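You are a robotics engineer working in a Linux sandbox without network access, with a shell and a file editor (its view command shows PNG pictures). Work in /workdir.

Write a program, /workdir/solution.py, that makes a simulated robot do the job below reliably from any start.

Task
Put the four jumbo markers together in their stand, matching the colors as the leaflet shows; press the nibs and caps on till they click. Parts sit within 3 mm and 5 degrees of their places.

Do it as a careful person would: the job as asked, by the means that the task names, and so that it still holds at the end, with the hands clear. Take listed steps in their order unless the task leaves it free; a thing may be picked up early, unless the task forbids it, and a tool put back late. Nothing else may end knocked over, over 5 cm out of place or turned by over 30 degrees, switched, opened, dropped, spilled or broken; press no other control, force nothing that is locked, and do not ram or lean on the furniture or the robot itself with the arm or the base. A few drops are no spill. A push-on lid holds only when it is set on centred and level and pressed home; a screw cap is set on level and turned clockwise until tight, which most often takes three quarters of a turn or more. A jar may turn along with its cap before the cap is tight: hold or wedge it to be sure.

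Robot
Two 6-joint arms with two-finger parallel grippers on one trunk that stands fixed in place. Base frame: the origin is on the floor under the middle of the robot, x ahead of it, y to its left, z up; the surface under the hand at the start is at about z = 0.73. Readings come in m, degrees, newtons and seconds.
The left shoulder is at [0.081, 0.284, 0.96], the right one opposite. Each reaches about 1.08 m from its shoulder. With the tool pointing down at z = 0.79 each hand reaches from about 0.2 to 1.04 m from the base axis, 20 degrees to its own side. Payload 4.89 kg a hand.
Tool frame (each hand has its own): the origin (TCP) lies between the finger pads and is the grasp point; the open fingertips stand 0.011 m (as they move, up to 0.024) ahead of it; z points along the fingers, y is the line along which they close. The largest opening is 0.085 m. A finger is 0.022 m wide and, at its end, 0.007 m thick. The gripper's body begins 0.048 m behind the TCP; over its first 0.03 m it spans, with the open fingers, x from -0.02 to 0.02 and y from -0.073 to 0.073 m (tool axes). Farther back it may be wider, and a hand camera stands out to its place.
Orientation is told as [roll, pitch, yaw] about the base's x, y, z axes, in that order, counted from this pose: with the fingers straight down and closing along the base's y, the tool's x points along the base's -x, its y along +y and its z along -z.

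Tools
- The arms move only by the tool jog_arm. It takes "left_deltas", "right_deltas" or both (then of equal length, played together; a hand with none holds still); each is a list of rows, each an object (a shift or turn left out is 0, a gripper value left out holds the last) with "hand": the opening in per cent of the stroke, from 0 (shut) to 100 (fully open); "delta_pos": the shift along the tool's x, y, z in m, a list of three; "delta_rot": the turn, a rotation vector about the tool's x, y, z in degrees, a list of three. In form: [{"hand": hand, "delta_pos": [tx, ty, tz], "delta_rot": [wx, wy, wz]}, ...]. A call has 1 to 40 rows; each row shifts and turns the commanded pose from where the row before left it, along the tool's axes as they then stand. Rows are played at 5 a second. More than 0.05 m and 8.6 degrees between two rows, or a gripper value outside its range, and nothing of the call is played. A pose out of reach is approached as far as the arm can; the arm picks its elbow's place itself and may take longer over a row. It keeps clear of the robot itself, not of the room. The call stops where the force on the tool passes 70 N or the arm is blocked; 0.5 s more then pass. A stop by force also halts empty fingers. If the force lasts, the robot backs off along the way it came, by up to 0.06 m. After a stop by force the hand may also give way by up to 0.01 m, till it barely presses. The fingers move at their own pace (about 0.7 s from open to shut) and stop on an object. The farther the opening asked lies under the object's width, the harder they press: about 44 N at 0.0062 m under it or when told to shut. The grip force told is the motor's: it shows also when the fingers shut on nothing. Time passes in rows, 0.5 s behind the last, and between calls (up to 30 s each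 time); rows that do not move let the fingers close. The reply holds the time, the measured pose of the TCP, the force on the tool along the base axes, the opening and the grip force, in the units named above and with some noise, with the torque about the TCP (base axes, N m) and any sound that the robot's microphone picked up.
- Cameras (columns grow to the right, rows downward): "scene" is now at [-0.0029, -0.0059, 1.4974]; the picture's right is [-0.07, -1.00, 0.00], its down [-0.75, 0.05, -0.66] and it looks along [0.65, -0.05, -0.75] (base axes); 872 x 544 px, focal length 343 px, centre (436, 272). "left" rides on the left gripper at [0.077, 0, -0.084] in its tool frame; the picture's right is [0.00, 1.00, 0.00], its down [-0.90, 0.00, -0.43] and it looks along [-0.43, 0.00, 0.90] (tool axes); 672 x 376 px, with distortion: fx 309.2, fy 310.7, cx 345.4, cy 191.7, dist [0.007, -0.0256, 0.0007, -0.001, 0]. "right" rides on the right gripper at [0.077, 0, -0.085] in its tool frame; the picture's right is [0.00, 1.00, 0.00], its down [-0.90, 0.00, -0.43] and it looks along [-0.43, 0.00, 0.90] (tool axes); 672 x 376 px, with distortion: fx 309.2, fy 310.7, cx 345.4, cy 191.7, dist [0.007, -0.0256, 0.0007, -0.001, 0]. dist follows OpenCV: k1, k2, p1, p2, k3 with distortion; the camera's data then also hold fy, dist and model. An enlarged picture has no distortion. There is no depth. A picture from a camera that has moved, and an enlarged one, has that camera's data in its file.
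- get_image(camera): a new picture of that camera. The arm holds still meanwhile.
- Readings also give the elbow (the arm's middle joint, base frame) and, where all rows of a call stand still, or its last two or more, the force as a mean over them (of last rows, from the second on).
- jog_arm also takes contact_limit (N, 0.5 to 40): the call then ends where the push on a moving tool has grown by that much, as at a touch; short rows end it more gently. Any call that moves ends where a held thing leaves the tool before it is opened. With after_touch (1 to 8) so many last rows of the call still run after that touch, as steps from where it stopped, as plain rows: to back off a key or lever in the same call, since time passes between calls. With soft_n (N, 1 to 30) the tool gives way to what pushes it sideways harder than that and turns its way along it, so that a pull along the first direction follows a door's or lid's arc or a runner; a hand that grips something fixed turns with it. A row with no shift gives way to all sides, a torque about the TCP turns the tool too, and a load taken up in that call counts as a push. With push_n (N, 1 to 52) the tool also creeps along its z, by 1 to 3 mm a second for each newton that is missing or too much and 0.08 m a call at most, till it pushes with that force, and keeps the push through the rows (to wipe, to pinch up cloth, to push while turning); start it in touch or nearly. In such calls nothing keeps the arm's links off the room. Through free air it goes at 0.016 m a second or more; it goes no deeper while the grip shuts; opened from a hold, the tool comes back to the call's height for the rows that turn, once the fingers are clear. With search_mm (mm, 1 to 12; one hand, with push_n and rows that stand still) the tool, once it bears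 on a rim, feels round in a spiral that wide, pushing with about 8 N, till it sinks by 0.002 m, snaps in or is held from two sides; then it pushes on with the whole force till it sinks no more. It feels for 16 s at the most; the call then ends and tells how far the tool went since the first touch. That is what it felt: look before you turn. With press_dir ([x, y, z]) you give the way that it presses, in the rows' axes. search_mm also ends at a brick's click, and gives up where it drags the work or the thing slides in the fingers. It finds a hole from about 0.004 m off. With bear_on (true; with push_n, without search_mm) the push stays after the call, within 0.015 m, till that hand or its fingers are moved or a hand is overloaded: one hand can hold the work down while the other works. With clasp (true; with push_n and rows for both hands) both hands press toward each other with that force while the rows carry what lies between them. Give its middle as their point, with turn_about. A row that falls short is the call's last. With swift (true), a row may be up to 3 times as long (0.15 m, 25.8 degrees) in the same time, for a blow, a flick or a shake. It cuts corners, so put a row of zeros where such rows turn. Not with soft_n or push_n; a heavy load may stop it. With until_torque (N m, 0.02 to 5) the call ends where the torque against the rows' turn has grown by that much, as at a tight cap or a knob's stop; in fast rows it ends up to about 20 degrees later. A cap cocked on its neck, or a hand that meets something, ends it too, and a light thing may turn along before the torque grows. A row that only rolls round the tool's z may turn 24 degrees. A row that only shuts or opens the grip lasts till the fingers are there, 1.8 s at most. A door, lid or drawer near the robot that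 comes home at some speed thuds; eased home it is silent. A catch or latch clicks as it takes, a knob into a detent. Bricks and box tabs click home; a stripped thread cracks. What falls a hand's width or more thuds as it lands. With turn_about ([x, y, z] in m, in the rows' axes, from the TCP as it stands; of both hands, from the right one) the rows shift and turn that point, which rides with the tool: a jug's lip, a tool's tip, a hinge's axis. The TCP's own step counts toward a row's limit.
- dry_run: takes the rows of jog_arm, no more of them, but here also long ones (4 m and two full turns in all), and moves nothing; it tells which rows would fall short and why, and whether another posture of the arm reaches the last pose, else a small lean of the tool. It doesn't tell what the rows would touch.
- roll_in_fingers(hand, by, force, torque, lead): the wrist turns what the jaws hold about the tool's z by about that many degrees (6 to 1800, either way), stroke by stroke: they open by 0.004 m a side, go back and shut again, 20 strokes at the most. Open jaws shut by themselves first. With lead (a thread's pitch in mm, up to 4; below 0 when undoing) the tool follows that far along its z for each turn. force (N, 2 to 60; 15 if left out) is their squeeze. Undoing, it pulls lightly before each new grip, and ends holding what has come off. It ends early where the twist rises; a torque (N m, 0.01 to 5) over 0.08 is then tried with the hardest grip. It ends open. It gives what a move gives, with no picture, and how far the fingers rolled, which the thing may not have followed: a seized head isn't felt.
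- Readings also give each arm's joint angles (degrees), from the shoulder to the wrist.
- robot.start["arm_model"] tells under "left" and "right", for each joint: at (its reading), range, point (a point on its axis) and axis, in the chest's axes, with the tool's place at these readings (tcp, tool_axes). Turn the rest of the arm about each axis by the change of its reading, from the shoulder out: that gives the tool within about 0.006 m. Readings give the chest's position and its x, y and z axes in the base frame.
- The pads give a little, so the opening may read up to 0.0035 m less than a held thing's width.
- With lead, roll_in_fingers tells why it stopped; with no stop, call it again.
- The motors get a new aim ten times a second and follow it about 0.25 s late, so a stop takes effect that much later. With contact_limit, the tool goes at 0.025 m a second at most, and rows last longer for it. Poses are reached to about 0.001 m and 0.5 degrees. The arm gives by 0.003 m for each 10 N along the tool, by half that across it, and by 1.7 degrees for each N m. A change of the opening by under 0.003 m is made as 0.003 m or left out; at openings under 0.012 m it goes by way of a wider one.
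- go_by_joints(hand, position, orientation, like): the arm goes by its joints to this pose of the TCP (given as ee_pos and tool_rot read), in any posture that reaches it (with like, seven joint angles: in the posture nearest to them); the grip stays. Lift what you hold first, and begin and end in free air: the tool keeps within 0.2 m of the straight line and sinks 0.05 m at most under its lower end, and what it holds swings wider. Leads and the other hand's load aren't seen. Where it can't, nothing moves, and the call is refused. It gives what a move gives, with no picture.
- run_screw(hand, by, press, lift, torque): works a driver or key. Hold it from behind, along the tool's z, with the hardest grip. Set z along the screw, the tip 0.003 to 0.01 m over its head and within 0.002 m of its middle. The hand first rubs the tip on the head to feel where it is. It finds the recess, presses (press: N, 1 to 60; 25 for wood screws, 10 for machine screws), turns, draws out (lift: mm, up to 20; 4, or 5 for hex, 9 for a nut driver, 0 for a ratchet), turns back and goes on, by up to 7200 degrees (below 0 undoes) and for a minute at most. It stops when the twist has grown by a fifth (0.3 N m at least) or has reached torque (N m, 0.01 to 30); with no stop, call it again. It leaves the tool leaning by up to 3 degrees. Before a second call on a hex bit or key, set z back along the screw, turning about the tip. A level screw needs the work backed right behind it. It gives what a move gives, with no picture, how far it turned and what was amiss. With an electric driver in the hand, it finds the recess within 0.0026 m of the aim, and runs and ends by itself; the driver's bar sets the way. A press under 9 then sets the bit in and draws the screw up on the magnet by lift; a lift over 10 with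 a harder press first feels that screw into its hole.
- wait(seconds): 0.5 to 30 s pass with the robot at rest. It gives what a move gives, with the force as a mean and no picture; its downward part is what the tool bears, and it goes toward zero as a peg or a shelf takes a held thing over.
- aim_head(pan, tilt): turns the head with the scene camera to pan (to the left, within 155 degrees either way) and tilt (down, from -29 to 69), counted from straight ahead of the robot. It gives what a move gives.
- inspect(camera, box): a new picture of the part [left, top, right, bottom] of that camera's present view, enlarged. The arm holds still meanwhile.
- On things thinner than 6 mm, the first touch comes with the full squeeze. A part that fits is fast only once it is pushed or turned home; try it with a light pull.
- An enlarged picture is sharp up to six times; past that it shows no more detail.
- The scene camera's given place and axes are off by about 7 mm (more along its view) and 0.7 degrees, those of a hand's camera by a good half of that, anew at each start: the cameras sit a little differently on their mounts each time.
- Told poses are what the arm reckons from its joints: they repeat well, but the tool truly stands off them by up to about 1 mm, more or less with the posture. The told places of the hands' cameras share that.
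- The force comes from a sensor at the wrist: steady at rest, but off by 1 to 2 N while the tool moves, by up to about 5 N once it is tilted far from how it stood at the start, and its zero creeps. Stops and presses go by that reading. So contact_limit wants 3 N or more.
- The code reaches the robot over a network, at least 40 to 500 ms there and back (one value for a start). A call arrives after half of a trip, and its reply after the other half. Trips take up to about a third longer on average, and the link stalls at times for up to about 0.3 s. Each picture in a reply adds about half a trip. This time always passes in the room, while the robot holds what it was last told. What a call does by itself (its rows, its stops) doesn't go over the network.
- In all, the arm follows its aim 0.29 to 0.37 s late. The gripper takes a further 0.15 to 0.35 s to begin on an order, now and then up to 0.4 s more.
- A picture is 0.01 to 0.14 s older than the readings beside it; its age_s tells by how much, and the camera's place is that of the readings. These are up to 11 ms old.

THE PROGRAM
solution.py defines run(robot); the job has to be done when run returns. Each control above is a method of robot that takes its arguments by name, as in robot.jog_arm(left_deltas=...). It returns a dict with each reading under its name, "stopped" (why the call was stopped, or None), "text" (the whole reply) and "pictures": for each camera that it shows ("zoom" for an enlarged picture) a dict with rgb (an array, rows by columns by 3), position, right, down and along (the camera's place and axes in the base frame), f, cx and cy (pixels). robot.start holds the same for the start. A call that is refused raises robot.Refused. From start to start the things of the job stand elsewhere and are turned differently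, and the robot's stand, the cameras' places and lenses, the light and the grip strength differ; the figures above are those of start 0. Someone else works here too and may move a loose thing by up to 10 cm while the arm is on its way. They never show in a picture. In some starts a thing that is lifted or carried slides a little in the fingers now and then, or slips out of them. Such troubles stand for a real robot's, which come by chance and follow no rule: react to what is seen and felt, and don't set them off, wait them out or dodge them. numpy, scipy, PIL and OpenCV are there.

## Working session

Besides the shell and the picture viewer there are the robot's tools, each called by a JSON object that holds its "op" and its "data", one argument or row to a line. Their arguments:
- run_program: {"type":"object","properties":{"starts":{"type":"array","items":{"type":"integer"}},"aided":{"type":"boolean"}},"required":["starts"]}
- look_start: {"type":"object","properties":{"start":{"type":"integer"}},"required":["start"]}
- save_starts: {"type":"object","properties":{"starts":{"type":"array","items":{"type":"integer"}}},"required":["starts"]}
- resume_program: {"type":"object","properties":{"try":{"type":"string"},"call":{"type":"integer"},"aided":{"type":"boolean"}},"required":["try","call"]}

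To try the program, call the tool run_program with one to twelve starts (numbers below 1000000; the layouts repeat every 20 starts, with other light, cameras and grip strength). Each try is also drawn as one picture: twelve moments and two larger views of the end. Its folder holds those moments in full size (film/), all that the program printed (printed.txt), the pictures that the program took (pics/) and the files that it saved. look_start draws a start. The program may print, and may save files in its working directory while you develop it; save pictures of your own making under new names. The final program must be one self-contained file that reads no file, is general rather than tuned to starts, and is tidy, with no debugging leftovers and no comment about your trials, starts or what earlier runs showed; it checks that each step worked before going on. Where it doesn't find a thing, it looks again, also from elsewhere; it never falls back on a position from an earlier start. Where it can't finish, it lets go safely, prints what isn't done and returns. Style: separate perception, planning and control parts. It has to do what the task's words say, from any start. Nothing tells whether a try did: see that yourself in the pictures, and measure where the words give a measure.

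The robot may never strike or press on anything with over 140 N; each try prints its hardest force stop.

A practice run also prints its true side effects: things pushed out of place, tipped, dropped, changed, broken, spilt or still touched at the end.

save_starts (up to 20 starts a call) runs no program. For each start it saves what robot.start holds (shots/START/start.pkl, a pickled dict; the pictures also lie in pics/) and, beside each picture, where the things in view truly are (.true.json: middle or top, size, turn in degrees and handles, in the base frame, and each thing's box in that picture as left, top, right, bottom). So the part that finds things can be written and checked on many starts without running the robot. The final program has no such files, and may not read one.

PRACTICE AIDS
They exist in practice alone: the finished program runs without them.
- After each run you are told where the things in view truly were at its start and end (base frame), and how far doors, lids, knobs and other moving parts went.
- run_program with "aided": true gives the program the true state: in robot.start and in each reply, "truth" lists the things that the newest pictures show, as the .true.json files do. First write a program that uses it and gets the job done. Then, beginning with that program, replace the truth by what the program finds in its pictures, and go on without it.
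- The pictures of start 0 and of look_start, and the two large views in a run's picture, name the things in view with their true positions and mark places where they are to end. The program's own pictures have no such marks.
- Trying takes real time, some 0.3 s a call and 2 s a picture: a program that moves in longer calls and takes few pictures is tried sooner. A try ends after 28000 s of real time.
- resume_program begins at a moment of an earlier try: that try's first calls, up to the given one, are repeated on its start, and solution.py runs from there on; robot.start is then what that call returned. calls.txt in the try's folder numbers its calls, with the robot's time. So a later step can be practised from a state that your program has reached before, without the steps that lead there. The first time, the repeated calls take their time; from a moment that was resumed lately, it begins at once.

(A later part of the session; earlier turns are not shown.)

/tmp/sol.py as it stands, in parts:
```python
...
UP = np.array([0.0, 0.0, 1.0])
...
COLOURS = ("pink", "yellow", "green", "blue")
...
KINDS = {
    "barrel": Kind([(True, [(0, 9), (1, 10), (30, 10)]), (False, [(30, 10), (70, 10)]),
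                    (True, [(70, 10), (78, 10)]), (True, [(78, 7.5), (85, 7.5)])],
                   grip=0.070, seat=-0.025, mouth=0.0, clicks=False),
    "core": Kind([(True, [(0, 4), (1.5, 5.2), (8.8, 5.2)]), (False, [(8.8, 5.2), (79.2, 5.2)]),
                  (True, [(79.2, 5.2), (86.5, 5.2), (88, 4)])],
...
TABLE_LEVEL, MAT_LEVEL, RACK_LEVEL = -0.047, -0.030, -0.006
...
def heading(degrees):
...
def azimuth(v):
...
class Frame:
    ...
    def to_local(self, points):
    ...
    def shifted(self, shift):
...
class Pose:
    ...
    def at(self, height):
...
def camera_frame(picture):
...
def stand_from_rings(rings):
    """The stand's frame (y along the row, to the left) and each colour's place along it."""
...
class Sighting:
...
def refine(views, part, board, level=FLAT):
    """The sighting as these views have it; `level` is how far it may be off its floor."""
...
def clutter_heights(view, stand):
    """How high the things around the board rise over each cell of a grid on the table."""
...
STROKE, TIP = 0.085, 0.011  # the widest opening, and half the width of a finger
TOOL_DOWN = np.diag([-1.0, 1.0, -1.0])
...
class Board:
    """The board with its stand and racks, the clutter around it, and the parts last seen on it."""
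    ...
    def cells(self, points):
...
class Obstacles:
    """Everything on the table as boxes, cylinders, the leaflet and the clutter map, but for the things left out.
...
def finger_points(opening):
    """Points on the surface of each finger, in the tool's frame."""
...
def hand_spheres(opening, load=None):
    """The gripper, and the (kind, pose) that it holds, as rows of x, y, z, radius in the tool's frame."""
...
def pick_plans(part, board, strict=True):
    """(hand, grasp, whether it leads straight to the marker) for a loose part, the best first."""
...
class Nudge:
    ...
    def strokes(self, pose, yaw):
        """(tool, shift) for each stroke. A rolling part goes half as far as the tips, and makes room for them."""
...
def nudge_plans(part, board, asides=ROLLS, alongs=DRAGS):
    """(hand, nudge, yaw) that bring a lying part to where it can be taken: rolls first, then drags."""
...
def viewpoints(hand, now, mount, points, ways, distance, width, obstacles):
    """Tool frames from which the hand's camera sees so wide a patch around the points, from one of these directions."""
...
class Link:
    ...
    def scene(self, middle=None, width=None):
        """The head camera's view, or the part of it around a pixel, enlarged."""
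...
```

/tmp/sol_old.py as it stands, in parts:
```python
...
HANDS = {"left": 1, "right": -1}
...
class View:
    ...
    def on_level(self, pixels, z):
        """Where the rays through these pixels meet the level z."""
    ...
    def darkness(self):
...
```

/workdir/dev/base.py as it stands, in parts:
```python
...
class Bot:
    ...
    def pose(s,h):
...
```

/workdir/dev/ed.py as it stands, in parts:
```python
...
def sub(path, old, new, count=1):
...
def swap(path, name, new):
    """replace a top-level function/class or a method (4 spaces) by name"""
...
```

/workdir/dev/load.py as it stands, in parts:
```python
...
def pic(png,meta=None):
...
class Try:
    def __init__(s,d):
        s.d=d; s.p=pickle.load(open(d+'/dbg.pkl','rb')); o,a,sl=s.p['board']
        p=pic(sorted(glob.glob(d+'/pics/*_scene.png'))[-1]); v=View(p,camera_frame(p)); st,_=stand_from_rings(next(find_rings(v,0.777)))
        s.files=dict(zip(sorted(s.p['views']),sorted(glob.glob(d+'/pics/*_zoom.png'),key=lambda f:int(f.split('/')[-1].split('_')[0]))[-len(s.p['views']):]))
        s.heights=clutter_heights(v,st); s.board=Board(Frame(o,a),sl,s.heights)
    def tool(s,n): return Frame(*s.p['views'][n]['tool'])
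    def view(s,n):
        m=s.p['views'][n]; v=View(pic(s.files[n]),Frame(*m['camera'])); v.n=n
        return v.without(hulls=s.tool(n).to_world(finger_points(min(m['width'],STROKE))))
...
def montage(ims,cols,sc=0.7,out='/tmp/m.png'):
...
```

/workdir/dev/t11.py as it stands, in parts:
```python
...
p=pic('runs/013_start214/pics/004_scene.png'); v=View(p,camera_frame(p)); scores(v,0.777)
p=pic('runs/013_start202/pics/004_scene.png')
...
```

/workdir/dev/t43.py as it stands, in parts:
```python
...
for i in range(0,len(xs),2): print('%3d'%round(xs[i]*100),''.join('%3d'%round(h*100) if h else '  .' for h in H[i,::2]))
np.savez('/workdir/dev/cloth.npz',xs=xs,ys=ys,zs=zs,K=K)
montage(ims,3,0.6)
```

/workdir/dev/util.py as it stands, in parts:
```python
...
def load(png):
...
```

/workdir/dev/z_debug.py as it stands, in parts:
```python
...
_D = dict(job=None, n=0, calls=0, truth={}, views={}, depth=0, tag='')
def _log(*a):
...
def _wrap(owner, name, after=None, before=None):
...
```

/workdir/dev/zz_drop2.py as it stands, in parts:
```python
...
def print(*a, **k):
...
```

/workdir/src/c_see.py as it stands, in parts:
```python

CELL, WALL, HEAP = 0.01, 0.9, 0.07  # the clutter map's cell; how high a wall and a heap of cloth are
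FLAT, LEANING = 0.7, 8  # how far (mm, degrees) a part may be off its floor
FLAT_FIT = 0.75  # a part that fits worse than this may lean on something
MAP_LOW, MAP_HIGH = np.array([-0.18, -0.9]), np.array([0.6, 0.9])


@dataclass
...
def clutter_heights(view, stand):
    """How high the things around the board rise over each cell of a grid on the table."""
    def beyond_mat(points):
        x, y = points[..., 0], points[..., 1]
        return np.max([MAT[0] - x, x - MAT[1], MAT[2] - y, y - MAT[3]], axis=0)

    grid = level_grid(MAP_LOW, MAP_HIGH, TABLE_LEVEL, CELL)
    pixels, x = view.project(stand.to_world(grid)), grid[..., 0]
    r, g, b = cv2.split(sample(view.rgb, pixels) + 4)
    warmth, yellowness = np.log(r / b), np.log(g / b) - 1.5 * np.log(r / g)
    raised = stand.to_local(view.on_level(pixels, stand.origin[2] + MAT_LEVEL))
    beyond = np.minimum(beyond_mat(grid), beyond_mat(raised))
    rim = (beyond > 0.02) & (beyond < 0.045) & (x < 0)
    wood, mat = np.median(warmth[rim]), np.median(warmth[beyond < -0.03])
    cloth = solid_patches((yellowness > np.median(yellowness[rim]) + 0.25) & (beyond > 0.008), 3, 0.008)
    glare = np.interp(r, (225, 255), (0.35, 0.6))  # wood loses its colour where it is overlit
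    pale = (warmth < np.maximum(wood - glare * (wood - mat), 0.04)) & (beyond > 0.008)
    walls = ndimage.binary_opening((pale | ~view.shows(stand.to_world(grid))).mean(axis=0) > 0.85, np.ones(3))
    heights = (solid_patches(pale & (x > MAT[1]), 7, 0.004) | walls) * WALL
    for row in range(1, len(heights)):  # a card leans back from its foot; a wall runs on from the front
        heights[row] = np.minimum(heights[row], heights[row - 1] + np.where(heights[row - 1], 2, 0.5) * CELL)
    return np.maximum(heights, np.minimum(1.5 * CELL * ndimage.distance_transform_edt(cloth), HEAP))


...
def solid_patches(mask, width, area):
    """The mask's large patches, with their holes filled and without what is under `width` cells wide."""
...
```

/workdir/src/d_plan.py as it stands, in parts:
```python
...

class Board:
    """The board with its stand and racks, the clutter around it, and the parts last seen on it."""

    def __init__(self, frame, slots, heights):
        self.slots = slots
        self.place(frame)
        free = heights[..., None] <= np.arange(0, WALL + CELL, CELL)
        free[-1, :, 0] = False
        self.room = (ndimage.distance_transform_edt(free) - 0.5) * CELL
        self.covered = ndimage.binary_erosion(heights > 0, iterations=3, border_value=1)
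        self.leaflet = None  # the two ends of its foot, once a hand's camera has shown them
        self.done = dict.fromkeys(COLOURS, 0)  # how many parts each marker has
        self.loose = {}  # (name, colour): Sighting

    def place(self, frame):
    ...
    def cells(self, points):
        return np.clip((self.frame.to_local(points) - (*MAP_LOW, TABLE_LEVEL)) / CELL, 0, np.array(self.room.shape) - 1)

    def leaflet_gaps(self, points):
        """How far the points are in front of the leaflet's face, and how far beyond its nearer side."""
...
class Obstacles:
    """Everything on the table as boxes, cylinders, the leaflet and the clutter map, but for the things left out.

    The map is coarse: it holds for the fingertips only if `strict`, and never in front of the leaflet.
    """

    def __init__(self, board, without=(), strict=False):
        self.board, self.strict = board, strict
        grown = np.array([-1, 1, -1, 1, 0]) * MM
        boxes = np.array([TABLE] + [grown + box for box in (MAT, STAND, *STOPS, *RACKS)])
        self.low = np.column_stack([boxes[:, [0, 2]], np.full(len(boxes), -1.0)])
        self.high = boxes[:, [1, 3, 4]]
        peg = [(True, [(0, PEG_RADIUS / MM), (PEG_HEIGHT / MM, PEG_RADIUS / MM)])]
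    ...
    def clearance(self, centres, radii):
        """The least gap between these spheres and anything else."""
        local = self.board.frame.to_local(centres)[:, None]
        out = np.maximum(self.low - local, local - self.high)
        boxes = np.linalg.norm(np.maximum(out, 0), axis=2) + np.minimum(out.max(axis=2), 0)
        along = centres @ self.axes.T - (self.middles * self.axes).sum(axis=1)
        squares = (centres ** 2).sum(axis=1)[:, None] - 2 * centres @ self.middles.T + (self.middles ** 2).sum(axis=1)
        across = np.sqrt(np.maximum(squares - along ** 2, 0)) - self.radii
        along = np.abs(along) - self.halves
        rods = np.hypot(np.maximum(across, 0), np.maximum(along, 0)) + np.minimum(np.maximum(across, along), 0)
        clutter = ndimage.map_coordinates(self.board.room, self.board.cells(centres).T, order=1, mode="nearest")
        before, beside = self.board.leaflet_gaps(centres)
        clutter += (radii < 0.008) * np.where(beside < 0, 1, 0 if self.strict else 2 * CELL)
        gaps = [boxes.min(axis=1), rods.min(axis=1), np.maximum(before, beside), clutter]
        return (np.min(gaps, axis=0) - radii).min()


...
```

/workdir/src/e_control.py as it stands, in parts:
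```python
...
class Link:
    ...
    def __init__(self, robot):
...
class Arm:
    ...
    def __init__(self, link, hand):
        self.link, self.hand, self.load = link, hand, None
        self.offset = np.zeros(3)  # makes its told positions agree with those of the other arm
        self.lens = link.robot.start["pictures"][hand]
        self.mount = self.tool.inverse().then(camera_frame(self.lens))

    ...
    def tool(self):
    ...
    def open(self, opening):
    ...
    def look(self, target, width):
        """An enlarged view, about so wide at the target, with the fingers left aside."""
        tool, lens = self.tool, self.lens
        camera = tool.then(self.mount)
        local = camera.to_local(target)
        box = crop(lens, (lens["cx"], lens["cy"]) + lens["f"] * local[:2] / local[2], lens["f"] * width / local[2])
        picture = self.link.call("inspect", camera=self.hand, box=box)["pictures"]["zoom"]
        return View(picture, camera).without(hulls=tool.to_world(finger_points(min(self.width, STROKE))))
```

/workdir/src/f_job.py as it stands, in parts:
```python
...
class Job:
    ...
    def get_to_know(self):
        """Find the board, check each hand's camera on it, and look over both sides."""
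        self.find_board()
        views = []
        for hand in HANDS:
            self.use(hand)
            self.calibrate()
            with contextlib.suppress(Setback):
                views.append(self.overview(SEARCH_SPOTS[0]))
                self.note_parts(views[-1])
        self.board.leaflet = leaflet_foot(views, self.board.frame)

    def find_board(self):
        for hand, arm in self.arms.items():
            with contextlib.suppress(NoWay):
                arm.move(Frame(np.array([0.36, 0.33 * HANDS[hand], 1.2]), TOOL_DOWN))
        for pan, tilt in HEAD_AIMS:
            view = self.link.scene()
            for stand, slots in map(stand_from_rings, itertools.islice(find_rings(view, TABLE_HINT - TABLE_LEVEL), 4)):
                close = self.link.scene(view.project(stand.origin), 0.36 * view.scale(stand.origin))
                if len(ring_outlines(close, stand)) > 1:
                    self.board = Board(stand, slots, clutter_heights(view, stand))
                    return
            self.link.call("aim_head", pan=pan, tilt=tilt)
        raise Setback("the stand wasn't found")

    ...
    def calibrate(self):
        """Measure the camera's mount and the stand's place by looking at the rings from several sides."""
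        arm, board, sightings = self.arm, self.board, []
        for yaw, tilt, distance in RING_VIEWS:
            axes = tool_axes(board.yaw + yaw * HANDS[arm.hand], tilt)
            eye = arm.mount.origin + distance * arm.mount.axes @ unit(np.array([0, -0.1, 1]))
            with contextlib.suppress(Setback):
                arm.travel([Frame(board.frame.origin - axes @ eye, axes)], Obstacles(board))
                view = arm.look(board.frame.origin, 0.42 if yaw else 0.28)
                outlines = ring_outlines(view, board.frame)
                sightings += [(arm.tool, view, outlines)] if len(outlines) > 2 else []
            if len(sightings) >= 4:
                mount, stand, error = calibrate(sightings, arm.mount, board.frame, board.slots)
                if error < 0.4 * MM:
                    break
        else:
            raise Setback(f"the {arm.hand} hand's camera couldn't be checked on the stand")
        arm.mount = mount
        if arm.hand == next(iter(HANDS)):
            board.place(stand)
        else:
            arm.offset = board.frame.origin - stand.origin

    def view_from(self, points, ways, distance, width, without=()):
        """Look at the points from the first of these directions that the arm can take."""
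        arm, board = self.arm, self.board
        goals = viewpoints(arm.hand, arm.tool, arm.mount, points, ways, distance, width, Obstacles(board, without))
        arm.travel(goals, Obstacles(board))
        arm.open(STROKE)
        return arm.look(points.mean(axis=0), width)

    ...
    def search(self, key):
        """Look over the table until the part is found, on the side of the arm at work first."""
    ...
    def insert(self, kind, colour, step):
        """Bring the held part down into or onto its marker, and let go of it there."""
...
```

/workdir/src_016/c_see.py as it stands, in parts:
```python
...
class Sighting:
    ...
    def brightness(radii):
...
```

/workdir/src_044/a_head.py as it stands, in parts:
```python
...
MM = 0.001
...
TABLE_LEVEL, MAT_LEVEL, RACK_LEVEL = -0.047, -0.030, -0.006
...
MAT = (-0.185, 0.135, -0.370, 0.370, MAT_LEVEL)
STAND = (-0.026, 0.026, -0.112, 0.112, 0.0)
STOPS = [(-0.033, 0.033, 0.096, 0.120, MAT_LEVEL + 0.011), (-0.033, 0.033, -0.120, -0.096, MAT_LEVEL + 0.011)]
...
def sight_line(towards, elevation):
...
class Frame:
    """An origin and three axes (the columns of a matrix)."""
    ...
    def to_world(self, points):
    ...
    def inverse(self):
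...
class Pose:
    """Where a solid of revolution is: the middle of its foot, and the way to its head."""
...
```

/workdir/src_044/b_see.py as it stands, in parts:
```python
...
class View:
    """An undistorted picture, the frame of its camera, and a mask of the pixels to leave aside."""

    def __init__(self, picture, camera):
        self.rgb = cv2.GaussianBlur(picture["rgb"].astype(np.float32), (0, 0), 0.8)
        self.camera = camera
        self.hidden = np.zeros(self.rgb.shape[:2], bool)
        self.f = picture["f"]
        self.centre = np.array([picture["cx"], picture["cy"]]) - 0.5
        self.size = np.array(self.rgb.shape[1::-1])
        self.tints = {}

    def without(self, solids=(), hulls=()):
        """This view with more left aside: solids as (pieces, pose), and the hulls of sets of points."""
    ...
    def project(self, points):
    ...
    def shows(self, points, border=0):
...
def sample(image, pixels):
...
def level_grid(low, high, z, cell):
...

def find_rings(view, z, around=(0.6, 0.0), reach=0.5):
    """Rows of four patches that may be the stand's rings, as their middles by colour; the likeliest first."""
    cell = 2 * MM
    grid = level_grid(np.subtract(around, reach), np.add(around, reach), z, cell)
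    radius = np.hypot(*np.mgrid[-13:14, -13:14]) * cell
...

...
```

```bash
cd /workdir; cp -r src src_050; python - <<'E'
import sys; sys.path.insert(0,'/workdir/dev')
from ed import *
sub('a_head.py','''STAND = (-0.026,''','''MAT_COLOUR = np.array([0.92, 1.0, 1.025])  # its bluish grey, as red to green to blue
STAND = (-0.026,''')
sub('b_see.py','''    def __init__(self, picture, camera):
        self.rgb = cv2.GaussianBlur(picture["rgb"].astype(np.float32), (0, 0), 0.8)
''','''    def __init__(self, picture, camera, gains=1.0):
        self.rgb = cv2.GaussianBlur(np.minimum(picture["rgb"] * gains, 255).astype(np.float32), (0, 0), 0.8)
''')
sub('b_see.py','''def find_rings(view''','''def white_balance(view, stand):
    """The gains for red, green and blue that take the colour cast out of this view, going by the mat."""
    points = stand.to_world(level_grid((MAT[0] + 0.02, -0.3), (STAND[0] - 0.02, 0.3), MAT_LEVEL, 5 * MM))
    colours = sample(view.rgb, view.project(points[view.shows(points)])) + 1
    return MAT_COLOUR / np.median(colours / colours[:, 1:2], axis=0)


def find_rings(view''')
sub('e_control.py','''        self.mount = self.tool.inverse()''','''        self.gains = np.ones(3)  # take the colour cast out of its pictures
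        self.mount = self.tool.inverse()''')
sub('e_control.py','''View(picture, camera).without(hulls=tool.to_world(finger_points(min(self.width, STROKE))))''','''View(picture, camera, self.gains).without(hulls=tool.to_world(finger_points(min(self.width, STROKE))))''')
sub('f_job.py','''        """Measure the camera's mount and the stand's place by looking at the rings from several sides."""''','''        """Measure the camera's colour cast and mount, and the stand's place, by looking from several sides."""''')
sub('f_job.py','''                view = arm.look(board.frame.origin, 0.42 if yaw else 0.28)
''','''                if not sightings:
                    arm.gains *= white_balance(arm.look(board.frame.origin, 0.5), board.frame)
                view = arm.look(board.frame.origin, 0.42 if yaw else 0.28)
''')
E
python - <<'E'
s=open('/workdir/dev/load.py').read()
s=s.replace("v=View(pic(s.files[n]),Frame(*m['camera'])); v.n=n","v=View(pic(s.files[n]),Frame(*m['camera']),s.gains(m['hand']) if wb else 1.0); v.n=n").replace("def view(s,n):","def gains(s,h):\n        if h not in s.g: s.g[h]=white_balance(s.view(min(n for n,m in s.p['views'].items() if m['hand']==h),False),s.board.frame)\n        return s.g[h]\n    def view(s,n,wb=True):").replace("s.d=d;","s.d=d; s.g={};")
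open('/workdir/dev/load.py','w').write(s)
s=open('/workdir/dev/z_debug.py').read()
s+="_wrap(None, 'white_balance', lambda r, *a: _log('gains %.2f %.2f' % (r[0], r[2])))\n"
open('/workdir/dev/z_debug.py','w').write(s)
E
python dev/t40.py | grep -v '^('
cat > dev/t45.py <<'E'
from load import *
import re
# shares of 'refine' (ready) views, with and without white balance
for d in ('049_start448','045_start424','044_start403','049_start449'):
    T=Try('/workdir/runs/'+d); b=T.board; cur=None; out=[]
    np.set_printoptions(precision=2); print(d,T.gains('left'),T.gains('right'))
    for l in open(T.d+'/log.txt'):
        m=re.search(r'== (\w+) (\w+)',l)
        if m: cur=m.groups()
        m=re.search(r'refine (\d+) \[([^\]]*)\] az (\S+) lean (\S+)',l)
        if m:
            n=int(m[1]); pose=Pose(b.frame.to_world(np.array(m[2].split(),float)*MM),sight_line(float(m[3]),90-float(m[4])))
            if T.p['views'][n]['hand']=='left': out.append(cur[0][0]+cur[1][:2]+' %.2f>%.2f'%tuple(refine([T.view(n,wb)],Sighting(cur[1],cur[0],pose,0),b).share for wb in (False,True)))
    print('  ','; '.join(out))
E
python dev/t45.py
```

```text
81 0.9441860465116279
85 0.7793427230046949
44 0.943127962085308
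049_start448 [0.84 1.   1.11] [1.   1.   1.02]
   pba 0.92>0.93; yba 0.41>0.95; gba 0.62>0.78; bba 0.56>0.80; yba 0.36>0.88; bba 0.96>0.97; yba 0.36>0.88; yba 0.41>0.89; yba 0.42>0.87; yba 0.41>0.88; yba 0.39>0.89; yba 0.40>0.89; pni 1.00>1.00; gni 0.99>1.00; bni 0.98>1.00
045_start424 [1.21 1.   0.92] [0.96 1.   1.04]
   pba 0.94>0.96; yba 0.87>0.96; gba 0.95>0.85; bba 0.93>0.85; pni 0.00>0.00; yni 0.99>1.00; gni 0.98>0.99; bni 1.00>1.00; pni 0.99>1.00; pni 1.00>1.00
044_start403 [0.93 1.   1.04] [0.98 1.   1.02]
   yba 0.94>0.97; bba 0.85>0.91; bba 0.92>0.95; bba 0.98>0.98; bba 0.96>0.96; bba 0.99>0.99
049_start449 [1.03 1.   0.98] [1.02 1.   0.97]
   pba 0.95>0.94; yba 0.95>0.93; gba 0.90>0.85; bba 0.87>0.84; pni 0.24>0.24; yni 0.96>0.94; gni 0.93>0.95; bni 1.00>0.99
```

{"op": "save_starts", "data": {
  "starts": [700,701,702,703,704,705,706,707,708,709,710,711,712,713,714,715,716,717,718,719]
}}

```text
shots/700: start.pkl, pics/000_scene.true.json, pics/000_right.true.json, pics/000_left.true.json
shots/701: start.pkl, pics/000_scene.true.json, pics/000_right.true.json, pics/000_left.true.json
shots/702: start.pkl, pics/000_scene.true.json, pics/000_right.true.json, pics/000_left.true.json
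shots/703: start.pkl, pics/000_scene.true.json, pics/000_right.true.json, pics/000_left.true.json
shots/704: start.pkl, pics/000_scene.true.json, pics/000_right.true.json, pics/000_left.true.json
shots/705: start.pkl, pics/000_scene.true.json, pics/000_right.true.json, pics/000_left.true.json
shots/706: start.pkl, pics/000_scene.true.json, pics/000_right.true.json, pics/000_left.true.json
shots/707: start.pkl, pics/000_scene.true.json, pics/000_right.true.json, pics/000_left.true.json
shots/708: start.pkl, pics/000_scene.true.json, pics/000_right.true.json, pics/000_left.true.json
shots/709: start.pkl, pics/000_scene.true.json, pics/000_right.true.json, pics/000_left.true.json
shots/710: start.pkl, pics/000_scene.true.json, pics/000_right.true.json, pics/000_left.true.json
shots/711: start.pkl, pics/000_scene.true.json, pics/000_right.true.json, pics/000_left.true.json
shots/712: start.pkl, pics/000_scene.true.json, pics/000_right.true.json, pics/000_left.true.json
shots/713: start.pkl, pics/000_scene.true.json, pics/000_right.true.json, pics/000_left.true.json
shots/714: start.pkl, pics/000_scene.true.json, pics/000_right.true.json, pics/000_left.true.json
shots/715: start.pkl, pics/000_scene.true.json, pics/000_right.true.json, pics/000_left.true.json
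shots/716: start.pkl, pics/000_scene.true.json, pics/000_right.true.json, pics/000_left.true.json
shots/717: start.pkl, pics/000_scene.true.json, pics/000_right.true.json, pics/000_left.true.json
shots/718: start.pkl, pics/000_scene.true.json, pics/000_right.true.json, pics/000_left.true.json
shots/719: start.pkl, pics/000_scene.true.json, pics/000_right.true.json, pics/000_left.true.json
```

```bash
cd /workdir; cat > dev/t46.py <<'E'
from load import *
# heap model vs carved hull, over all scene pictures (the heap stands at the same place on the board)
Z=np.load('/workdir/dev/cloth.npz'); K=Z['K'].copy(); K[:6]=0; K[58:]=0; K[:,56:]=0
G=np.stack(np.meshgrid(Z['xs'],Z['ys'],Z['zs']+TABLE_LEVEL,indexing='ij'),-1)[K]
fs=sorted(glob.glob('/workdir/shots/*/pics/*scene.png'))
out=[];ims=[]
for f in fs:
    p=pic(f); v=View(p,camera_frame(p)); r=next(find_rings(v,.777),None)
    if r is None: continue
    st,sl=stand_from_rings(r); H=clutter_heights(v,st); b=Board(st,sl,H)
    gap=ndimage.map_coordinates(b.room,b.cells(st.to_world(G)).T,order=1,mode='nearest')
    out.append((f.split('/')[3],round(gap.max()*1000),round(np.percentile(gap,99)*1000)))
print(out)
E
python dev/t46.py
```

```text
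[('0', 57, 43), ('1', 50, 38), ('10', 50, 39), ('11', 50, 38), ('12', 43, 29), ('13', 49, 35), ('14', 49, 36), ('15', 50, 38), ('17', 52, 40), ('18', 58, 47), ('19', 50, 38), ('2', 52, 40), ('3', 49, 35), ('300', 58, 47), ('301', 50, 37), ('302', 58, 47), ('303', 50, 37), ('304', 51, 39), ('305', 49, 35), ('306', 49, 38), ('307', 50, 38), ('308', 50, 39), ('309', 53, 41), ('310', 57, 43), ('311', 52, 41), ('312', 50, 38), ('313', 52, 40), ('314', 97, 81), ('315', 57, 43), ('316', 50, 38), ('317', 49, 36), ('318', 50, 38), ('319', 50, 38), ('4', 49, 36), ('5', 50, 37), ('6', 49, 36), ('7', 49, 36), ('700', 46, 32), ('701', 50, 37), ('702', 43, 32), ('703', 49, 36), ('704', 57, 43), ('705', 50, 39), ('706', 49, 36), ('707', 57, 43), ('708', 53, 42), ('709', 56, 40), ('710', 52, 40), ('711', 49, 36), ('712', 50, 38), ('713', 46, 33), ('715', 49, 35), ('716', 49, 35), ('717', 49, 36), ('718', 49, 36), ('719', 50, 38), ('8', 58, 44), ('9', 51, 40)]
```

```bash
cd /workdir; cat > dev/t47.py <<'E'
from load import *
# camera stats of the hand cameras' start pictures
rows=[]
for d in sorted(glob.glob('/workdir/shots/*')):
    for c in ('left','right','scene'):
        im=pic(d+f'/pics/000_{c}.png')['rgb'].astype(np.float32); g=im.mean(2)
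        noise=np.median(np.abs(cv2.Laplacian(g,cv2.CV_32F)))/3
        gr=lambda s:np.percentile(np.hypot(*np.gradient(cv2.GaussianBlur(g,(0,0),s))),99.5)
        m=np.log(im.reshape(-1,3).mean(0)); rows.append((int(d.split('/')[-1]),c,g.mean(),noise,gr(.5)/gr(2),m[0]-m[1],m[2]-m[1],(im.max(2)>253).mean()))
for c in ('left','right','scene'):
    R=[r for r in rows if r[1]==c]
    for k,nm in ((2,'bright'),(3,'noise'),(4,'sharp'),(5,'r/g'),(6,'b/g'),(7,'sat')):
        S=sorted(R,key=lambda r:r[k]); print(c,nm,' '.join(f'{r[0]}:{r[k]:.2f}' for r in S[:3]),'| med %.2f |'%S[len(S)//2][k],' '.join(f'{r[0]}:{r[k]:.2f}' for r in S[-3:]))
for s in range(700,720):
    t=json.load(open(f'/workdir/shots/{s}/pics/000_scene.true.json')); t=t['things'] if isinstance(t,dict) else t
    P={x['name']:np.array(x.get('centre',x.get('middle'))) for x in t}
    if 'yellow jumbo barrel' not in P: continue
    o=P['yellow jumbo barrel']+(-.07,-.161,0)
    near=[(n,np.round((p-o)[:2]*1000)) for n,p in P.items() if (p-o)[1]>.36]
    if near: print(s,near)
E
python dev/t47.py
```

```text
left bright 2:104.24 717:106.83 707:107.94 | med 127.02 | 3:149.64 712:154.36 715:157.92
left noise 17:0.67 19:0.78 4:0.78 | med 1.22 | 315:2.00 718:2.00 317:2.11
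left sharp 319:1.65 4:1.65 19:1.67 | med 2.03 | 303:2.48 712:2.49 312:2.54
left r/g 5:-0.12 312:-0.03 702:-0.01 | med 0.04 | 10:0.09 705:0.10 314:0.10
left b/g 307:-0.26 10:-0.24 712:-0.23 | med -0.16 | 17:-0.07 312:-0.07 5:-0.07
left sat 0:0.00 10:0.00 12:0.00 | med 0.00 | 715:0.11 314:0.12 714:0.12
right bright 12:104.55 719:106.83 300:109.78 | med 132.19 | 705:157.90 706:160.82 18:170.02
right noise 10:0.67 708:0.67 718:0.67 | med 1.11 | 9:1.67 301:1.67 719:1.78
right sharp 314:1.63 708:1.68 710:1.70 | med 2.18 | 300:2.54 13:2.67 703:2.78
right r/g 702:-0.07 13:-0.06 704:-0.01 | med 0.04 | 7:0.11 714:0.11 718:0.17
right b/g 718:-0.26 706:-0.21 307:-0.19 | med -0.13 | 17:-0.05 311:-0.04 704:-0.03
right sat 0:0.00 1:0.00 10:0.00 | med 0.00 | 718:0.07 18:0.09 706:0.10
scene bright 10:103.64 303:111.51 17:113.35 | med 129.87 | 3:147.32 302:153.63 715:154.78
scene noise 6:0.67 306:0.78 300:0.78 | med 1.22 | 2:2.00 704:2.22 304:2.22
scene sharp 0:2.24 315:2.31 714:2.32 | med 2.70 | 704:3.25 719:3.29 2:3.31
scene r/g 702:-0.12 703:-0.11 5:-0.08 | med -0.01 | 7:0.06 713:0.07 16:0.09
scene b/g 307:-0.15 16:-0.14 709:-0.13 | med -0.06 | 5:-0.00 0:0.00 702:0.01
scene sat 301:0.00 6:0.00 303:0.00 | med 0.01 | 703:0.09 5:0.12 302:0.12
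700 [('blue jumbo nib', array([ 20., 394.]))]
701 [('green jumbo nib', array([ 24., 369.]))]
702 [('pink jumbo nib', array([ 14., 418.]))]
703 [('blue jumbo nib', array([-46., 431.]))]
705 [('pink jumbo nib', array([-95., 416.])), ('blue jumbo nib', array([-19., 399.]))]
707 [('green jumbo nib', array([-77., 408.]))]
709 [('pink jumbo nib', array([ 75., 470.]))]
710 [('blue jumbo nib', array([ 15., 418.]))]
711 [('green jumbo nib', array([  6., 362.])), ('blue jumbo nib', array([121., 414.]))]
712 [('pink jumbo nib', array([-90., 366.])), ('green jumbo nib', array([ 25., 362.]))]
714 [('blue jumbo nib', array([ -8., 410.]))]
715 [('pink jumbo nib', array([-25., 396.])), ('green jumbo nib', array([-79., 416.]))]
716 [('green jumbo nib', array([-31., 397.]))]
717 [('pink jumbo nib', array([-54., 412.])), ('blue jumbo nib', array([-136.,  390.]))]
718 [('green jumbo nib', array([ -2., 396.]))]
719 [('green jumbo nib', array([-88., 405.])), ('blue jumbo nib', array([-126.,  363.]))]
```

```bash
cd /workdir; grep -A8 "== blue nib" runs/045_start431/log.txt | grep -v "^ *[0-9.]* #[0-9]* *[lr] \[" | cut -c1-150 | head -8; cat > dev/t48.py <<'E'
from load import *
from scipy.spatial import cKDTree
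Z=np.load('/workdir/dev/cloth.npz'); K=Z['K'].copy(); K[:6]=0; K[58:]=0; K[:,56:]=0
G=np.stack(np.meshgrid(Z['xs'],Z['ys'],Z['zs']+TABLE_LEVEL,indexing='ij'),-1)[K]; tree=cKDTree(G)
def real(b,tool,opening):
    s=hand_spheres(opening); d=tree.query(b.frame.to_local(tool.to_world(s[:,:3])))[0]-s[:,3]-.0025
    return round(d.min()*1000)
mount=Frame(np.array([.077,0,-.084]),np.array([[0,1,0],[-.9,0,-.43],[-.43,0,.9]]).T/np.array([1,.9974,.9974]))
cases={'9':('pink',(99.4,477.3,-37),-162),'11':('blue',eval(sys.argv[1]),float(sys.argv[2]))}
for d in sys.argv[3:]:
    T=Try('/workdir/runs/'+d); b=T.board; b.done=dict.fromkeys(COLOURS,2)
    gap=ndimage.map_coordinates(b.room,b.cells(b.frame.to_world(G)).T,order=1,mode='nearest')
    print('==',d,'hull out of model max %.0f p99 %.0f'%(gap.max()*1000,np.percentile(gap,99)*1000))
    for k,(c,foot,az) in cases.items():
        p=Sighting('nib',c,Pose(b.frame.to_world(np.array(foot)*MM),heading(az)),1); b.loose={('nib',c):p}; kind=KINDS['nib']
        ends=p.pose.at(np.array([[-0.015],[kind.length+0.015]]))+0.005*UP; o=[]
        for end in (0,180):
            ways=[sight_line(azimuth(p.pose.axis)+end+aside,el) for el in (42,52,62,75) for aside in (15,-15,35,-35)]
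            vs=list(itertools.islice(viewpoints('left',Frame(b.frame.origin,TOOL_DOWN),mount,ends,ways,.2,.1+kind.length,Obstacles(b,[('nib',c)],strict=True)),4))
            o.append([real(b,t,STROKE) for t in vs])
        print(k,'views',o)
        for strict in (True,False):
            pl=list(pick_plans(p,b,strict)); ind=[x for x in pl if not x[2]]
            print('   strict',strict,'direct',[(g.yaw,round(g.tilt),real(b,g.tool(p.pose),g.opening)) for h,g,dd in pl if dd][:2],'other',len(ind),[(round(g.width*1000),round(g.height*1000),g.yaw,g.tilt,g.roll,real(b,g.tool(p.pose),g.opening)) for h,g,dd in ind][:3])
        print('   nudge',[(n.side,n.aside,round(n.along,3),y,min(real(b,t.shifted(s*f),n.opening) for t,s in n.strokes(p.pose,y) for f in (0,.5,1))) for h,n,y in itertools.islice(nudge_plans(p,b),2)])
E
echo
```

```text
 792.3 #476  == blue nib 0
 804.6 #482   seen 479 
 804.6 #482   seen 482 bni 0.96
 804.6 #482   orient blue nib [102.9 431.2 -37. ] az -44 lean 90.0 0.76  
 811.9 #485   pick left w 20 play 14 h 12 yaw 0 tilt -45 roll 0.0
 811.9 #486   refine 486 [102.7 430.7 -37.2] az -44 lean 89.5 moved [-0.2 -0.5 -0.1] 0.98 
 824.4 #492   picked w 19.6 g 42
 830.0 #495   held 495 foot change [ 0.5 -0.1  0. ] axis [-0.8 -0.4 -0. ] 1.00 
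```

```bash
cd /workdir; A='(102.9,431.2,-37) -44 049_start449 045_start431'; echo OLD; python dev/t48.py $A; python - <<'E'
import sys; sys.path.insert(0,'/workdir/dev')
from ed import *
sub('c_see.py','0.01, 0.9, 0.07','0.01, 0.9, 0.1')
sub('c_see.py','''    return np.maximum(heights, np.minimum(1.5 * CELL * ndimage.distance_transform_edt(cloth), HEAP))''',
'''    inside = ndimage.distance_transform_edt(ndimage.binary_dilation(cloth))  # a heap may overhang its outline
    return np.maximum(heights, np.minimum(3 * CELL * inside, HEAP))''')
E
echo NEW; python dev/t48.py $A
```

```text
OLD
== 049_start449 hull out of model max 56 p99 41
9 views [[60, 60, 60, 66], [-2, 9, 6, 12]]
   strict True direct [(6, -45, 4), (6, -35, 2)] other 189 [(20, 12, 180, 0, 0, -16), (20, 12, 180, 25, 0, -5), (20, 12, 180, 0, 0, -14)]
   strict False direct [(6, -45, 4), (6, -35, 2)] other 227 [(20, 12, 180, 0, 0, -16), (20, 12, 180, 25, 0, -5), (20, 12, 180, 0, 0, -14)]
   nudge [(1, np.float64(0.004), 0.0, 90, -13), (1, np.float64(0.004), 0.0, -90, -13)]
11 views [[35, 45, 57, 30], [27, -1, 12, 8]]
   strict True direct [] other 74 [(20, 0, 180, -25, -7, -7), (20, 0, 0, 25, 7, -7), (20, 0, 180, -25, -7, -7)]
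   strict False direct [] other 246 [(20, 12, 180, -25, 0, -22), (20, 12, 0, 25, 0, -22), (20, 12, 180, -25, 0, -22)]
   nudge [(-1, np.float64(0.004), 0.0, 90, 10), (-1, np.float64(0.004), 0.0, -90, 10)]
== 045_start431 hull out of model max 57 p99 43
9 views [[60, 60, 60, 66], [-2, 10, 11, 5]]
   strict True direct [(6, -45, 4), (6, -35, 2)] other 228 [(20, 12, 180, 0, 0, -16), (20, 12, 180, -25, 0, -30), (20, 12, 180, 25, 0, -5)]
   strict False direct [(6, -45, 4), (6, -35, 2)] other 271 [(20, 12, 180, 0, 0, -16), (20, 12, 180, -25, 0, -30), (20, 12, 180, 25, 0, -5)]
   nudge [(1, np.float64(0.004), 0.0, 90, -13), (1, np.float64(0.004), 0.0, -90, -13)]
11 views [[35, 45, 57, 30], [27, -1, 12, 8]]
   strict True direct [(0, -45, -16), (0, -35, -16)] other 410 [(20, 12, 0, 0, 0, -18), (20, 12, 180, 0, 0, -18), (20, 12, 0, -25, 0, -16)]
   strict False direct [(0, -45, -16), (0, -35, -16)] other 504 [(20, 12, 0, 0, 0, -18), (20, 12, 180, 0, 0, -18), (20, 12, 0, -25, 0, -16)]
   nudge [(1, np.float64(0.004), 0.0, 90, -7), (1, np.float64(0.004), 0.0, -90, -7)]
NEW
== 049_start449 hull out of model max 25 p99 14
9 views [[60, 60, 60, 66], [37]]
   strict True direct [(6, -45, 4), (6, -45, 5)] other 54 [(20, 12, 180, 25, 0, -3), (20, 18, 180, 25, 0, 1), (20, 18, 180, 25, 0, 2)]
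   strict False direct [(6, -45, 4), (6, -35, 2)] other 87 [(20, 12, 180, 25, 0, -3), (20, 18, 180, 25, 0, 0), (20, 18, 180, 25, 0, 1)]
   nudge []
11 views [[45, 57, 47, 43], [27, 12, 8, 8]]
   strict True direct [] other 14 [(48, 24, -90, -12, 0.0, 16), (48, 24, -90, -12, 0.0, 20), (48, 24, -90, -12, 0.0, 15)]
   strict False direct [] other 30 [(20, 6, 180, -25, -13, -2), (20, 6, 0, 25, 13, -2), (20, 0, 180, -25, -13, 0)]
   nudge [(-1, np.float64(0.004), 0.0, 90, 10), (-1, np.float64(0.004), 0.0, -90, 10)]
== 045_start431 hull out of model max 32 p99 20
9 views [[60, 60, 60, 66], [19, 8, 37]]
   strict True direct [(6, -45, 4), (6, -35, 2)] other 91 [(20, 12, 180, 0, 0, -16), (20, 12, 180, 25, 0, -5), (20, 12, 180, 0, 0, -14)]
   strict False direct [(6, -45, 4), (6, -35, 2)] other 125 [(20, 12, 180, 0, 0, -16), (20, 12, 180, 25, 0, -5), (20, 12, 180, 0, 0, -14)]
   nudge []
11 views [[45, 57, 30, 47], [27, -1, 8, 9]]
   strict True direct [(-6, -55, -14), (-6, -55, -14)] other 147 [(20, 6, 180, -45, 0, -20), (20, 0, 180, -45, 0, -21), (20, 0, 180, -45, 0, -21)]
   strict False direct [(-6, -55, -14), (-6, -55, -14)] other 189 [(20, 6, 180, -45, 0, -20), (20, 0, 180, -45, 0, -21), (20, 0, 180, -45, 0, -21)]
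   nudge [(1, np.float64(0.004), 0.0, 90, -7), (1, np.float64(0.004), 0.0, -90, -7)]
```

```bash
cd /workdir; cp src_050/c_see.py src/c_see.py; python - <<'E'
import sys; sys.path.insert(0,'/workdir/dev')
from ed import *
sub('c_see.py','''CELL, WALL, HEAP = 0.01, 0.9, 0.07  # the clutter map's cell; how high a wall and a heap of cloth are
''','''CELL, WALL, HEAP = 0.01, 0.9, 0.12  # the clutter map's cell; how high a wall and a heap of cloth may be
''')
swap('c_see.py','clutter_heights','''def yellowness(rgb):
    """Tells yellow cloth from wood, which is redder, in any brightness."""
    r, g, b = cv2.split(rgb + 4)
    return np.log(g / b) - 1.5 * np.log(r / g)


def clutter_map(view, stand):
    """On a grid over the table: how high the pale things around the board rise, and where cloth lies."""
    def beyond_mat(points):
        x, y = points[..., 0], points[..., 1]
        return np.max([MAT[0] - x, x - MAT[1], MAT[2] - y, y - MAT[3]], axis=0)

    grid = level_grid(MAP_LOW, MAP_HIGH, TABLE_LEVEL, CELL)
    pixels, x = view.project(stand.to_world(grid)), grid[..., 0]
    r, _, b = cv2.split(sample(view.rgb, pixels) + 4)
    warmth, yellow = np.log(r / b), yellowness(sample(view.rgb, pixels))
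    raised = stand.to_local(view.on_level(pixels, stand.origin[2] + MAT_LEVEL))
    beyond = np.minimum(beyond_mat(grid), beyond_mat(raised))
    rim = (beyond > 0.02) & (beyond < 0.045) & (x < 0)
    wood, mat = np.median(warmth[rim]), np.median(warmth[beyond < -0.03])
    cloth = solid_patches((yellow > np.median(yellow[rim]) + 0.25) & (beyond > 0.008), 3, 0.008)
    glare = np.interp(r, (225, 255), (0.35, 0.6))  # wood loses its colour where it is overlit
    pale = (warmth < np.maximum(wood - glare * (wood - mat), mat + 0.15)) & (beyond > 0.008)
    walls = ndimage.binary_opening((pale | ~view.shows(stand.to_world(grid))).mean(axis=0) > 0.85, np.ones(3))
    heights = (solid_patches(pale & (x > MAT[1]), 7, 0.004) | walls) * WALL
    for row in range(1, len(heights)):  # a card leans back from its foot; a wall runs on from the front
        heights[row] = np.minimum(heights[row], heights[row - 1] + np.where(heights[row - 1], 2, 0.5) * CELL)
    return heights, cloth


def may_be_cloth(view, points):
    """Which of these points a colour-balanced view doesn't show to be free of cloth."""
    cloth = np.uint8((yellowness(view.rgb) > 0.3) | (view.darkness() > 0.4))
    cloth = ndimage.binary_fill_holes(cv2.morphologyEx(cloth, cv2.MORPH_CLOSE, np.ones((9, 9)))) | view.hidden
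    return ~view.shows(points) | (sample(np.uint8(cloth), view.project(points))[:] > 0)
''')
sub('c_see.py','view.project(points))[:] > 0)','view.project(points)) > 0)')
sub('d_plan.py','''    def __init__(self, frame, slots, heights):
        self.slots = slots
        self.place(frame)
        free = heights[..., None] <= np.arange(0, WALL + CELL, CELL)
        free[-1, :, 0] = False
        self.room = (ndimage.distance_transform_edt(free) - 0.5) * CELL
        self.covered = ndimage.binary_erosion(heights > 0, iterations=3, border_value=1)
''','''    def __init__(self, frame, slots, heights, cloth):
        self.slots = slots
        self.place(frame)
        levels = np.arange(0, WALL + CELL, CELL)
        self.wall_room = np.maximum(room_around(heights[..., None] > levels), -CELL / 2)
        self.heap_room = room_around(ndimage.binary_dilation(cloth, iterations=3)[..., None] & (levels < HEAP))
        self.covered = ndimage.binary_erosion((heights > 0) | cloth, iterations=3, border_value=1)
''')
sub('d_plan.py','''class Board:
''','''def room_around(solid):
    """For each cell of a grid, how far it is from the solid ones; below 0 within them."""
    if not solid.any():
        return np.ones(solid.shape)
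    return np.where(solid, 0.5 - ndimage.distance_transform_edt(solid), ndimage.distance_transform_edt(~solid) - 0.5) * CELL


class Board:
''')
sub('d_plan.py','''        return np.clip((self.frame.to_local(points) - (*MAP_LOW, TABLE_LEVEL)) / CELL, 0, np.array(self.room.shape) - 1)
''','''        return np.clip((self.frame.to_local(points) - MAP_CORNER) / CELL, 0, np.array(self.wall_room.shape) - 1)

    def heap(self):
        """Points throughout the room that the heap of cloth may take up."""
        return self.frame.to_world(MAP_CORNER + CELL * np.argwhere(self.heap_room < 0))

    def carve_heap(self, view):
        """Take from the heap what this view shows to be free."""
        solid = self.heap_room < 0
        solid[solid.copy()] = may_be_cloth(view, self.heap())
        self.heap_room = room_around(solid)
''')
sub('c_see.py','''MAP_LOW, MAP_HIGH = np.array([-0.18, -0.9]), np.array([0.6, 0.9])
''','''MAP_LOW, MAP_HIGH = np.array([-0.18, -0.9]), np.array([0.6, 0.9])
MAP_CORNER = np.array([*MAP_LOW, TABLE_LEVEL])
''')
sub('d_plan.py','''    """Everything on the table as boxes, cylinders, the leaflet and the clutter map, but for the things left out.

    The map is coarse: it holds for the fingertips only if `strict`, and never in front of the leaflet.
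    """''','''    """Everything on the table as boxes, cylinders, the leaflet and the clutter maps, but for the things left out.

    The map of walls is coarse: it holds for the fingertips only if `strict`, and never in front of the leaflet.
    Unless `strict`, the hand's rounded outline may brush the heap.
    """''')
sub('d_plan.py','''        clutter = ndimage.map_coordinates(self.board.room, self.board.cells(centres).T, order=1, mode="nearest")
        before, beside = self.board.leaflet_gaps(centres)
        clutter += (radii < 0.008) * np.where(beside < 0, 1, 0 if self.strict else 2 * CELL)
        gaps = [boxes.min(axis=1), rods.min(axis=1), np.maximum(before, beside), clutter]
''','''        cells, (before, beside) = self.board.cells(centres).T, self.board.leaflet_gaps(centres)
        walls, heap = (ndimage.map_coordinates(room, cells, order=1, mode="nearest")
                       for room in (self.board.wall_room, self.board.heap_room))
        walls += (radii < 0.008) * np.where(beside < 0, 1, 0 if self.strict else 2 * CELL)
        heap += 0 if self.strict else np.minimum(radii, 0.7 * CELL)
        gaps = [boxes.min(axis=1), rods.min(axis=1), np.maximum(before, beside), walls, heap]
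''')
sub('f_job.py','Board(stand, slots, clutter_heights(view, stand))','Board(stand, slots, *clutter_map(view, stand))')
sub('f_job.py','''            self.calibrate()
            with contextlib''','''            self.calibrate()
            self.measure_heap()
            with contextlib''')
sub('f_job.py','''    def view_from(self''','''    def measure_heap(self):
        """Look at a heap of cloth on this hand's side from the stand, from the front and from above."""
        board = self.board
        points = board.heap()
        points = points[board.frame.to_local(points)[:, 1] * HANDS[self.arm.hand] > 0]
        if len(points) == 0:
            return
        top = np.array([[*points.mean(axis=0)[:2], points[:, 2].max() + CELL]])
        inward, front = azimuth(board.frame.origin - top[0]), board.yaw + 180
        for side, elevations in ((inward, (35, 45, 55)), (front, (35, 45, 55)), (front, (88, 80, 70))):
            with contextlib.suppress(Setback):
                ways = [sight_line(side + aside, elevation) for elevation in elevations for aside in (0, 15, -15)]
                board.carve_heap(self.view_from(top, ways, 0.3, 0.48))

    def view_from(self''')
s=open('/workdir/dev/load.py').read()
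s=s.replace("s.heights=clutter_heights(v,st); s.board=Board(Frame(o,a),sl,s.heights)","s.heights,s.cloth=clutter_map(v,st); s.board=Board(Frame(o,a),sl,s.heights,s.cloth)")
open('/workdir/dev/load.py','w').write(s)
s=open('/workdir/dev/z_debug.py').read()
s+='''def _carved(r, board, view):
    _log('carved', view.n, len(board.heap())); _D.setdefault('heap', []).append(view.n)
    im = np.clip(view.rgb, 0, 255).astype(np.uint8).copy()
    for u in view.project(board.heap()): cv2.circle(im, tuple(np.round(u).astype(int)), 1, (255, 0, 0), -1)
    cv2.imwrite(f'o_{view.n:04d}_heap.jpg', im[..., ::-1])
_wrap(Board, 'carve_heap', _carved)
'''
open('/workdir/dev/z_debug.py','w').write(s)
E
cat > dev/t49.py <<'E'
from load import *
# old vs new wall map on all scene pictures; yellowness of wood / cloth in balanced hand views
import importlib.util
open('/tmp/sol_old.py','w').write(''.join(open(f).read() for f in sorted(glob.glob('/workdir/src_050/*.py')))); import sol_old
fs=[sorted(glob.glob(d+'/pics/*_scene.png'))[-1] for d in sorted(glob.glob('/workdir/runs/04[4-9]_*')) if glob.glob(d+'/pics/*_scene.png')]+sorted(glob.glob('/workdir/shots/*/pics/*scene.png'))
o=[]
for f in fs:
    p=pic(f); v=View(p,camera_frame(p)); r=next(find_rings(v,.777),None)
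    if r is None: continue
    st,sl=stand_from_rings(r); H,C=clutter_map(v,st); H0=sol_old.clutter_heights(v,st)
    o.append((int((((H>0)|C)!=(H0>0))[:48,20:160].sum()),int(C.sum())))
print(o)
for d in sorted(glob.glob('/workdir/runs/04[4-9]_*')):
    T=Try(d); n=int(sorted(glob.glob(d+'/o_*seen.jpg'))[0].split('_')[-2]); v=T.view(n); y=yellowness(v.rgb); b=T.board
    w=b.frame.to_world(level_grid((-.15,.39),(.03,.5),TABLE_LEVEL,.004).reshape(-1,3)); c=b.frame.to_world(level_grid((.08,.525),(.15,.54),TABLE_LEVEL+.03,.003).reshape(-1,3))
    f=lambda P:np.percentile(sample(y,v.project(P[v.shows(P)])),(5,50,95)) if v.shows(P).any() else None
    np.set_printoptions(precision=2); print(d[-8:],'wood',f(w),'cloth',f(c))
E
python dev/t49.py
```

```text
[(0, 303), (0, 316), (0, 322), (0, 317), (0, 317), (0, 338), (0, 343), (0, 343), (0, 329), (0, 323), (0, 445), (0, 320), (0, 329), (0, 321), (0, 329), (0, 332), (0, 314), (0, 336), (0, 323), (0, 438), (0, 341), (0, 517), (0, 527), (0, 344), (0, 416), (0, 340), (0, 344), (0, 351), (0, 313), (0, 713), (0, 317), (0, 368), (0, 1091), (164, 331), (0, 344), (0, 316), (0, 326), (0, 324), (0, 352), (0, 331), (0, 332), (0, 327), (0, 350), (0, 329), (0, 347), (0, 597), (0, 327), (0, 611), (0, 562), (0, 689), (0, 318), (0, 666), (17, 327), (0, 650), (0, 329), (0, 304), (0, 527), (0, 311), (0, 626), (0, 327), (0, 334), (0, 318), (0, 330), (0, 344), (0, 321), (0, 329), (0, 317), (0, 316), (0, 351), (0, 700), (0, 534), (0, 466), (0, 425), (0, 335), (0, 316), (0, 605)]
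start403 wood [0.08 0.13 0.16] cloth [0.51 0.58 0.62]
start412 wood [0.05 0.09 0.12] cloth [0.48 0.54 0.59]
start421 wood [0.07 0.11 0.13] cloth [0.51 0.56 0.6 ]
start423 wood [0.07 0.12 0.16] cloth [0.51 0.57 0.62]
start424 wood [0.09 0.13 0.15] cloth [0.49 0.56 0.6 ]
start427 wood [0.1  0.14 0.15] cloth [0.51 0.57 0.61]
start430 wood [0.05 0.09 0.12] cloth [0.48 0.55 0.59]
start431 wood [0.08 0.1  0.11] cloth [0.5  0.58 0.62]
start432 wood [0.08 0.16 0.19] cloth [0.51 0.58 0.65]
start439 wood [0.07 0.16 0.2 ] cloth [0.52 0.58 0.65]Traceback (most recent call last):
  File "/workdir/dev/t49.py", line 14, in <module>
    T=Try(d); n=int(sorted(glob.glob(d+'/o_*seen.jpg'))[0].split('_')[-2]); v=T.view(n); y=yellowness(v.rgb); b=T.board
  File "/workdir/dev/load.py", line 13, in __init__
    s.d=d; s.g={}; s.p=pickle.load(open(d+'/dbg.pkl','rb')); o,a,sl=s.p['board']
                                   ~~~~^^^^^^^^^^^^^^^^^^^
FileNotFoundError: [Errno 2] No such file or directory: '/workdir/runs/046_start432/dbg.pkl'
```

```bash
cd /workdir; cat > dev/t50.py <<'E'
from load import *
fs=[sorted(glob.glob(d+'/pics/*_scene.png'))[-1] for d in sorted(glob.glob('/workdir/runs/04[4-9]_*')) if glob.glob(d+'/pics/*_scene.png')]+sorted(glob.glob('/workdir/shots/*/pics/*scene.png'))
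ims=[]
for f in fs:
    p=pic(f); v=View(p,camera_frame(p)); r=next(find_rings(v,.777),None)
    if r is None: continue
    st,sl=stand_from_rings(r); H,C=clutter_map(v,st)
    if C.sum()>400 and len(ims)<9:
        grid=level_grid(MAP_LOW, MAP_HIGH, TABLE_LEVEL, CELL); im=p['rgb'].copy()
        for u in v.project(st.to_world(grid[C])): cv2.circle(im,tuple(np.round(u).astype(int)),1,(255,0,0),-1)
        cv2.putText(im,f.split('/')[3],(150,130),0,0.8,(255,0,0),2); ims.append(im[100:400,140:740])
montage(ims,3,0.68)
E
python dev/t50.py
```

```text
(no output)
```

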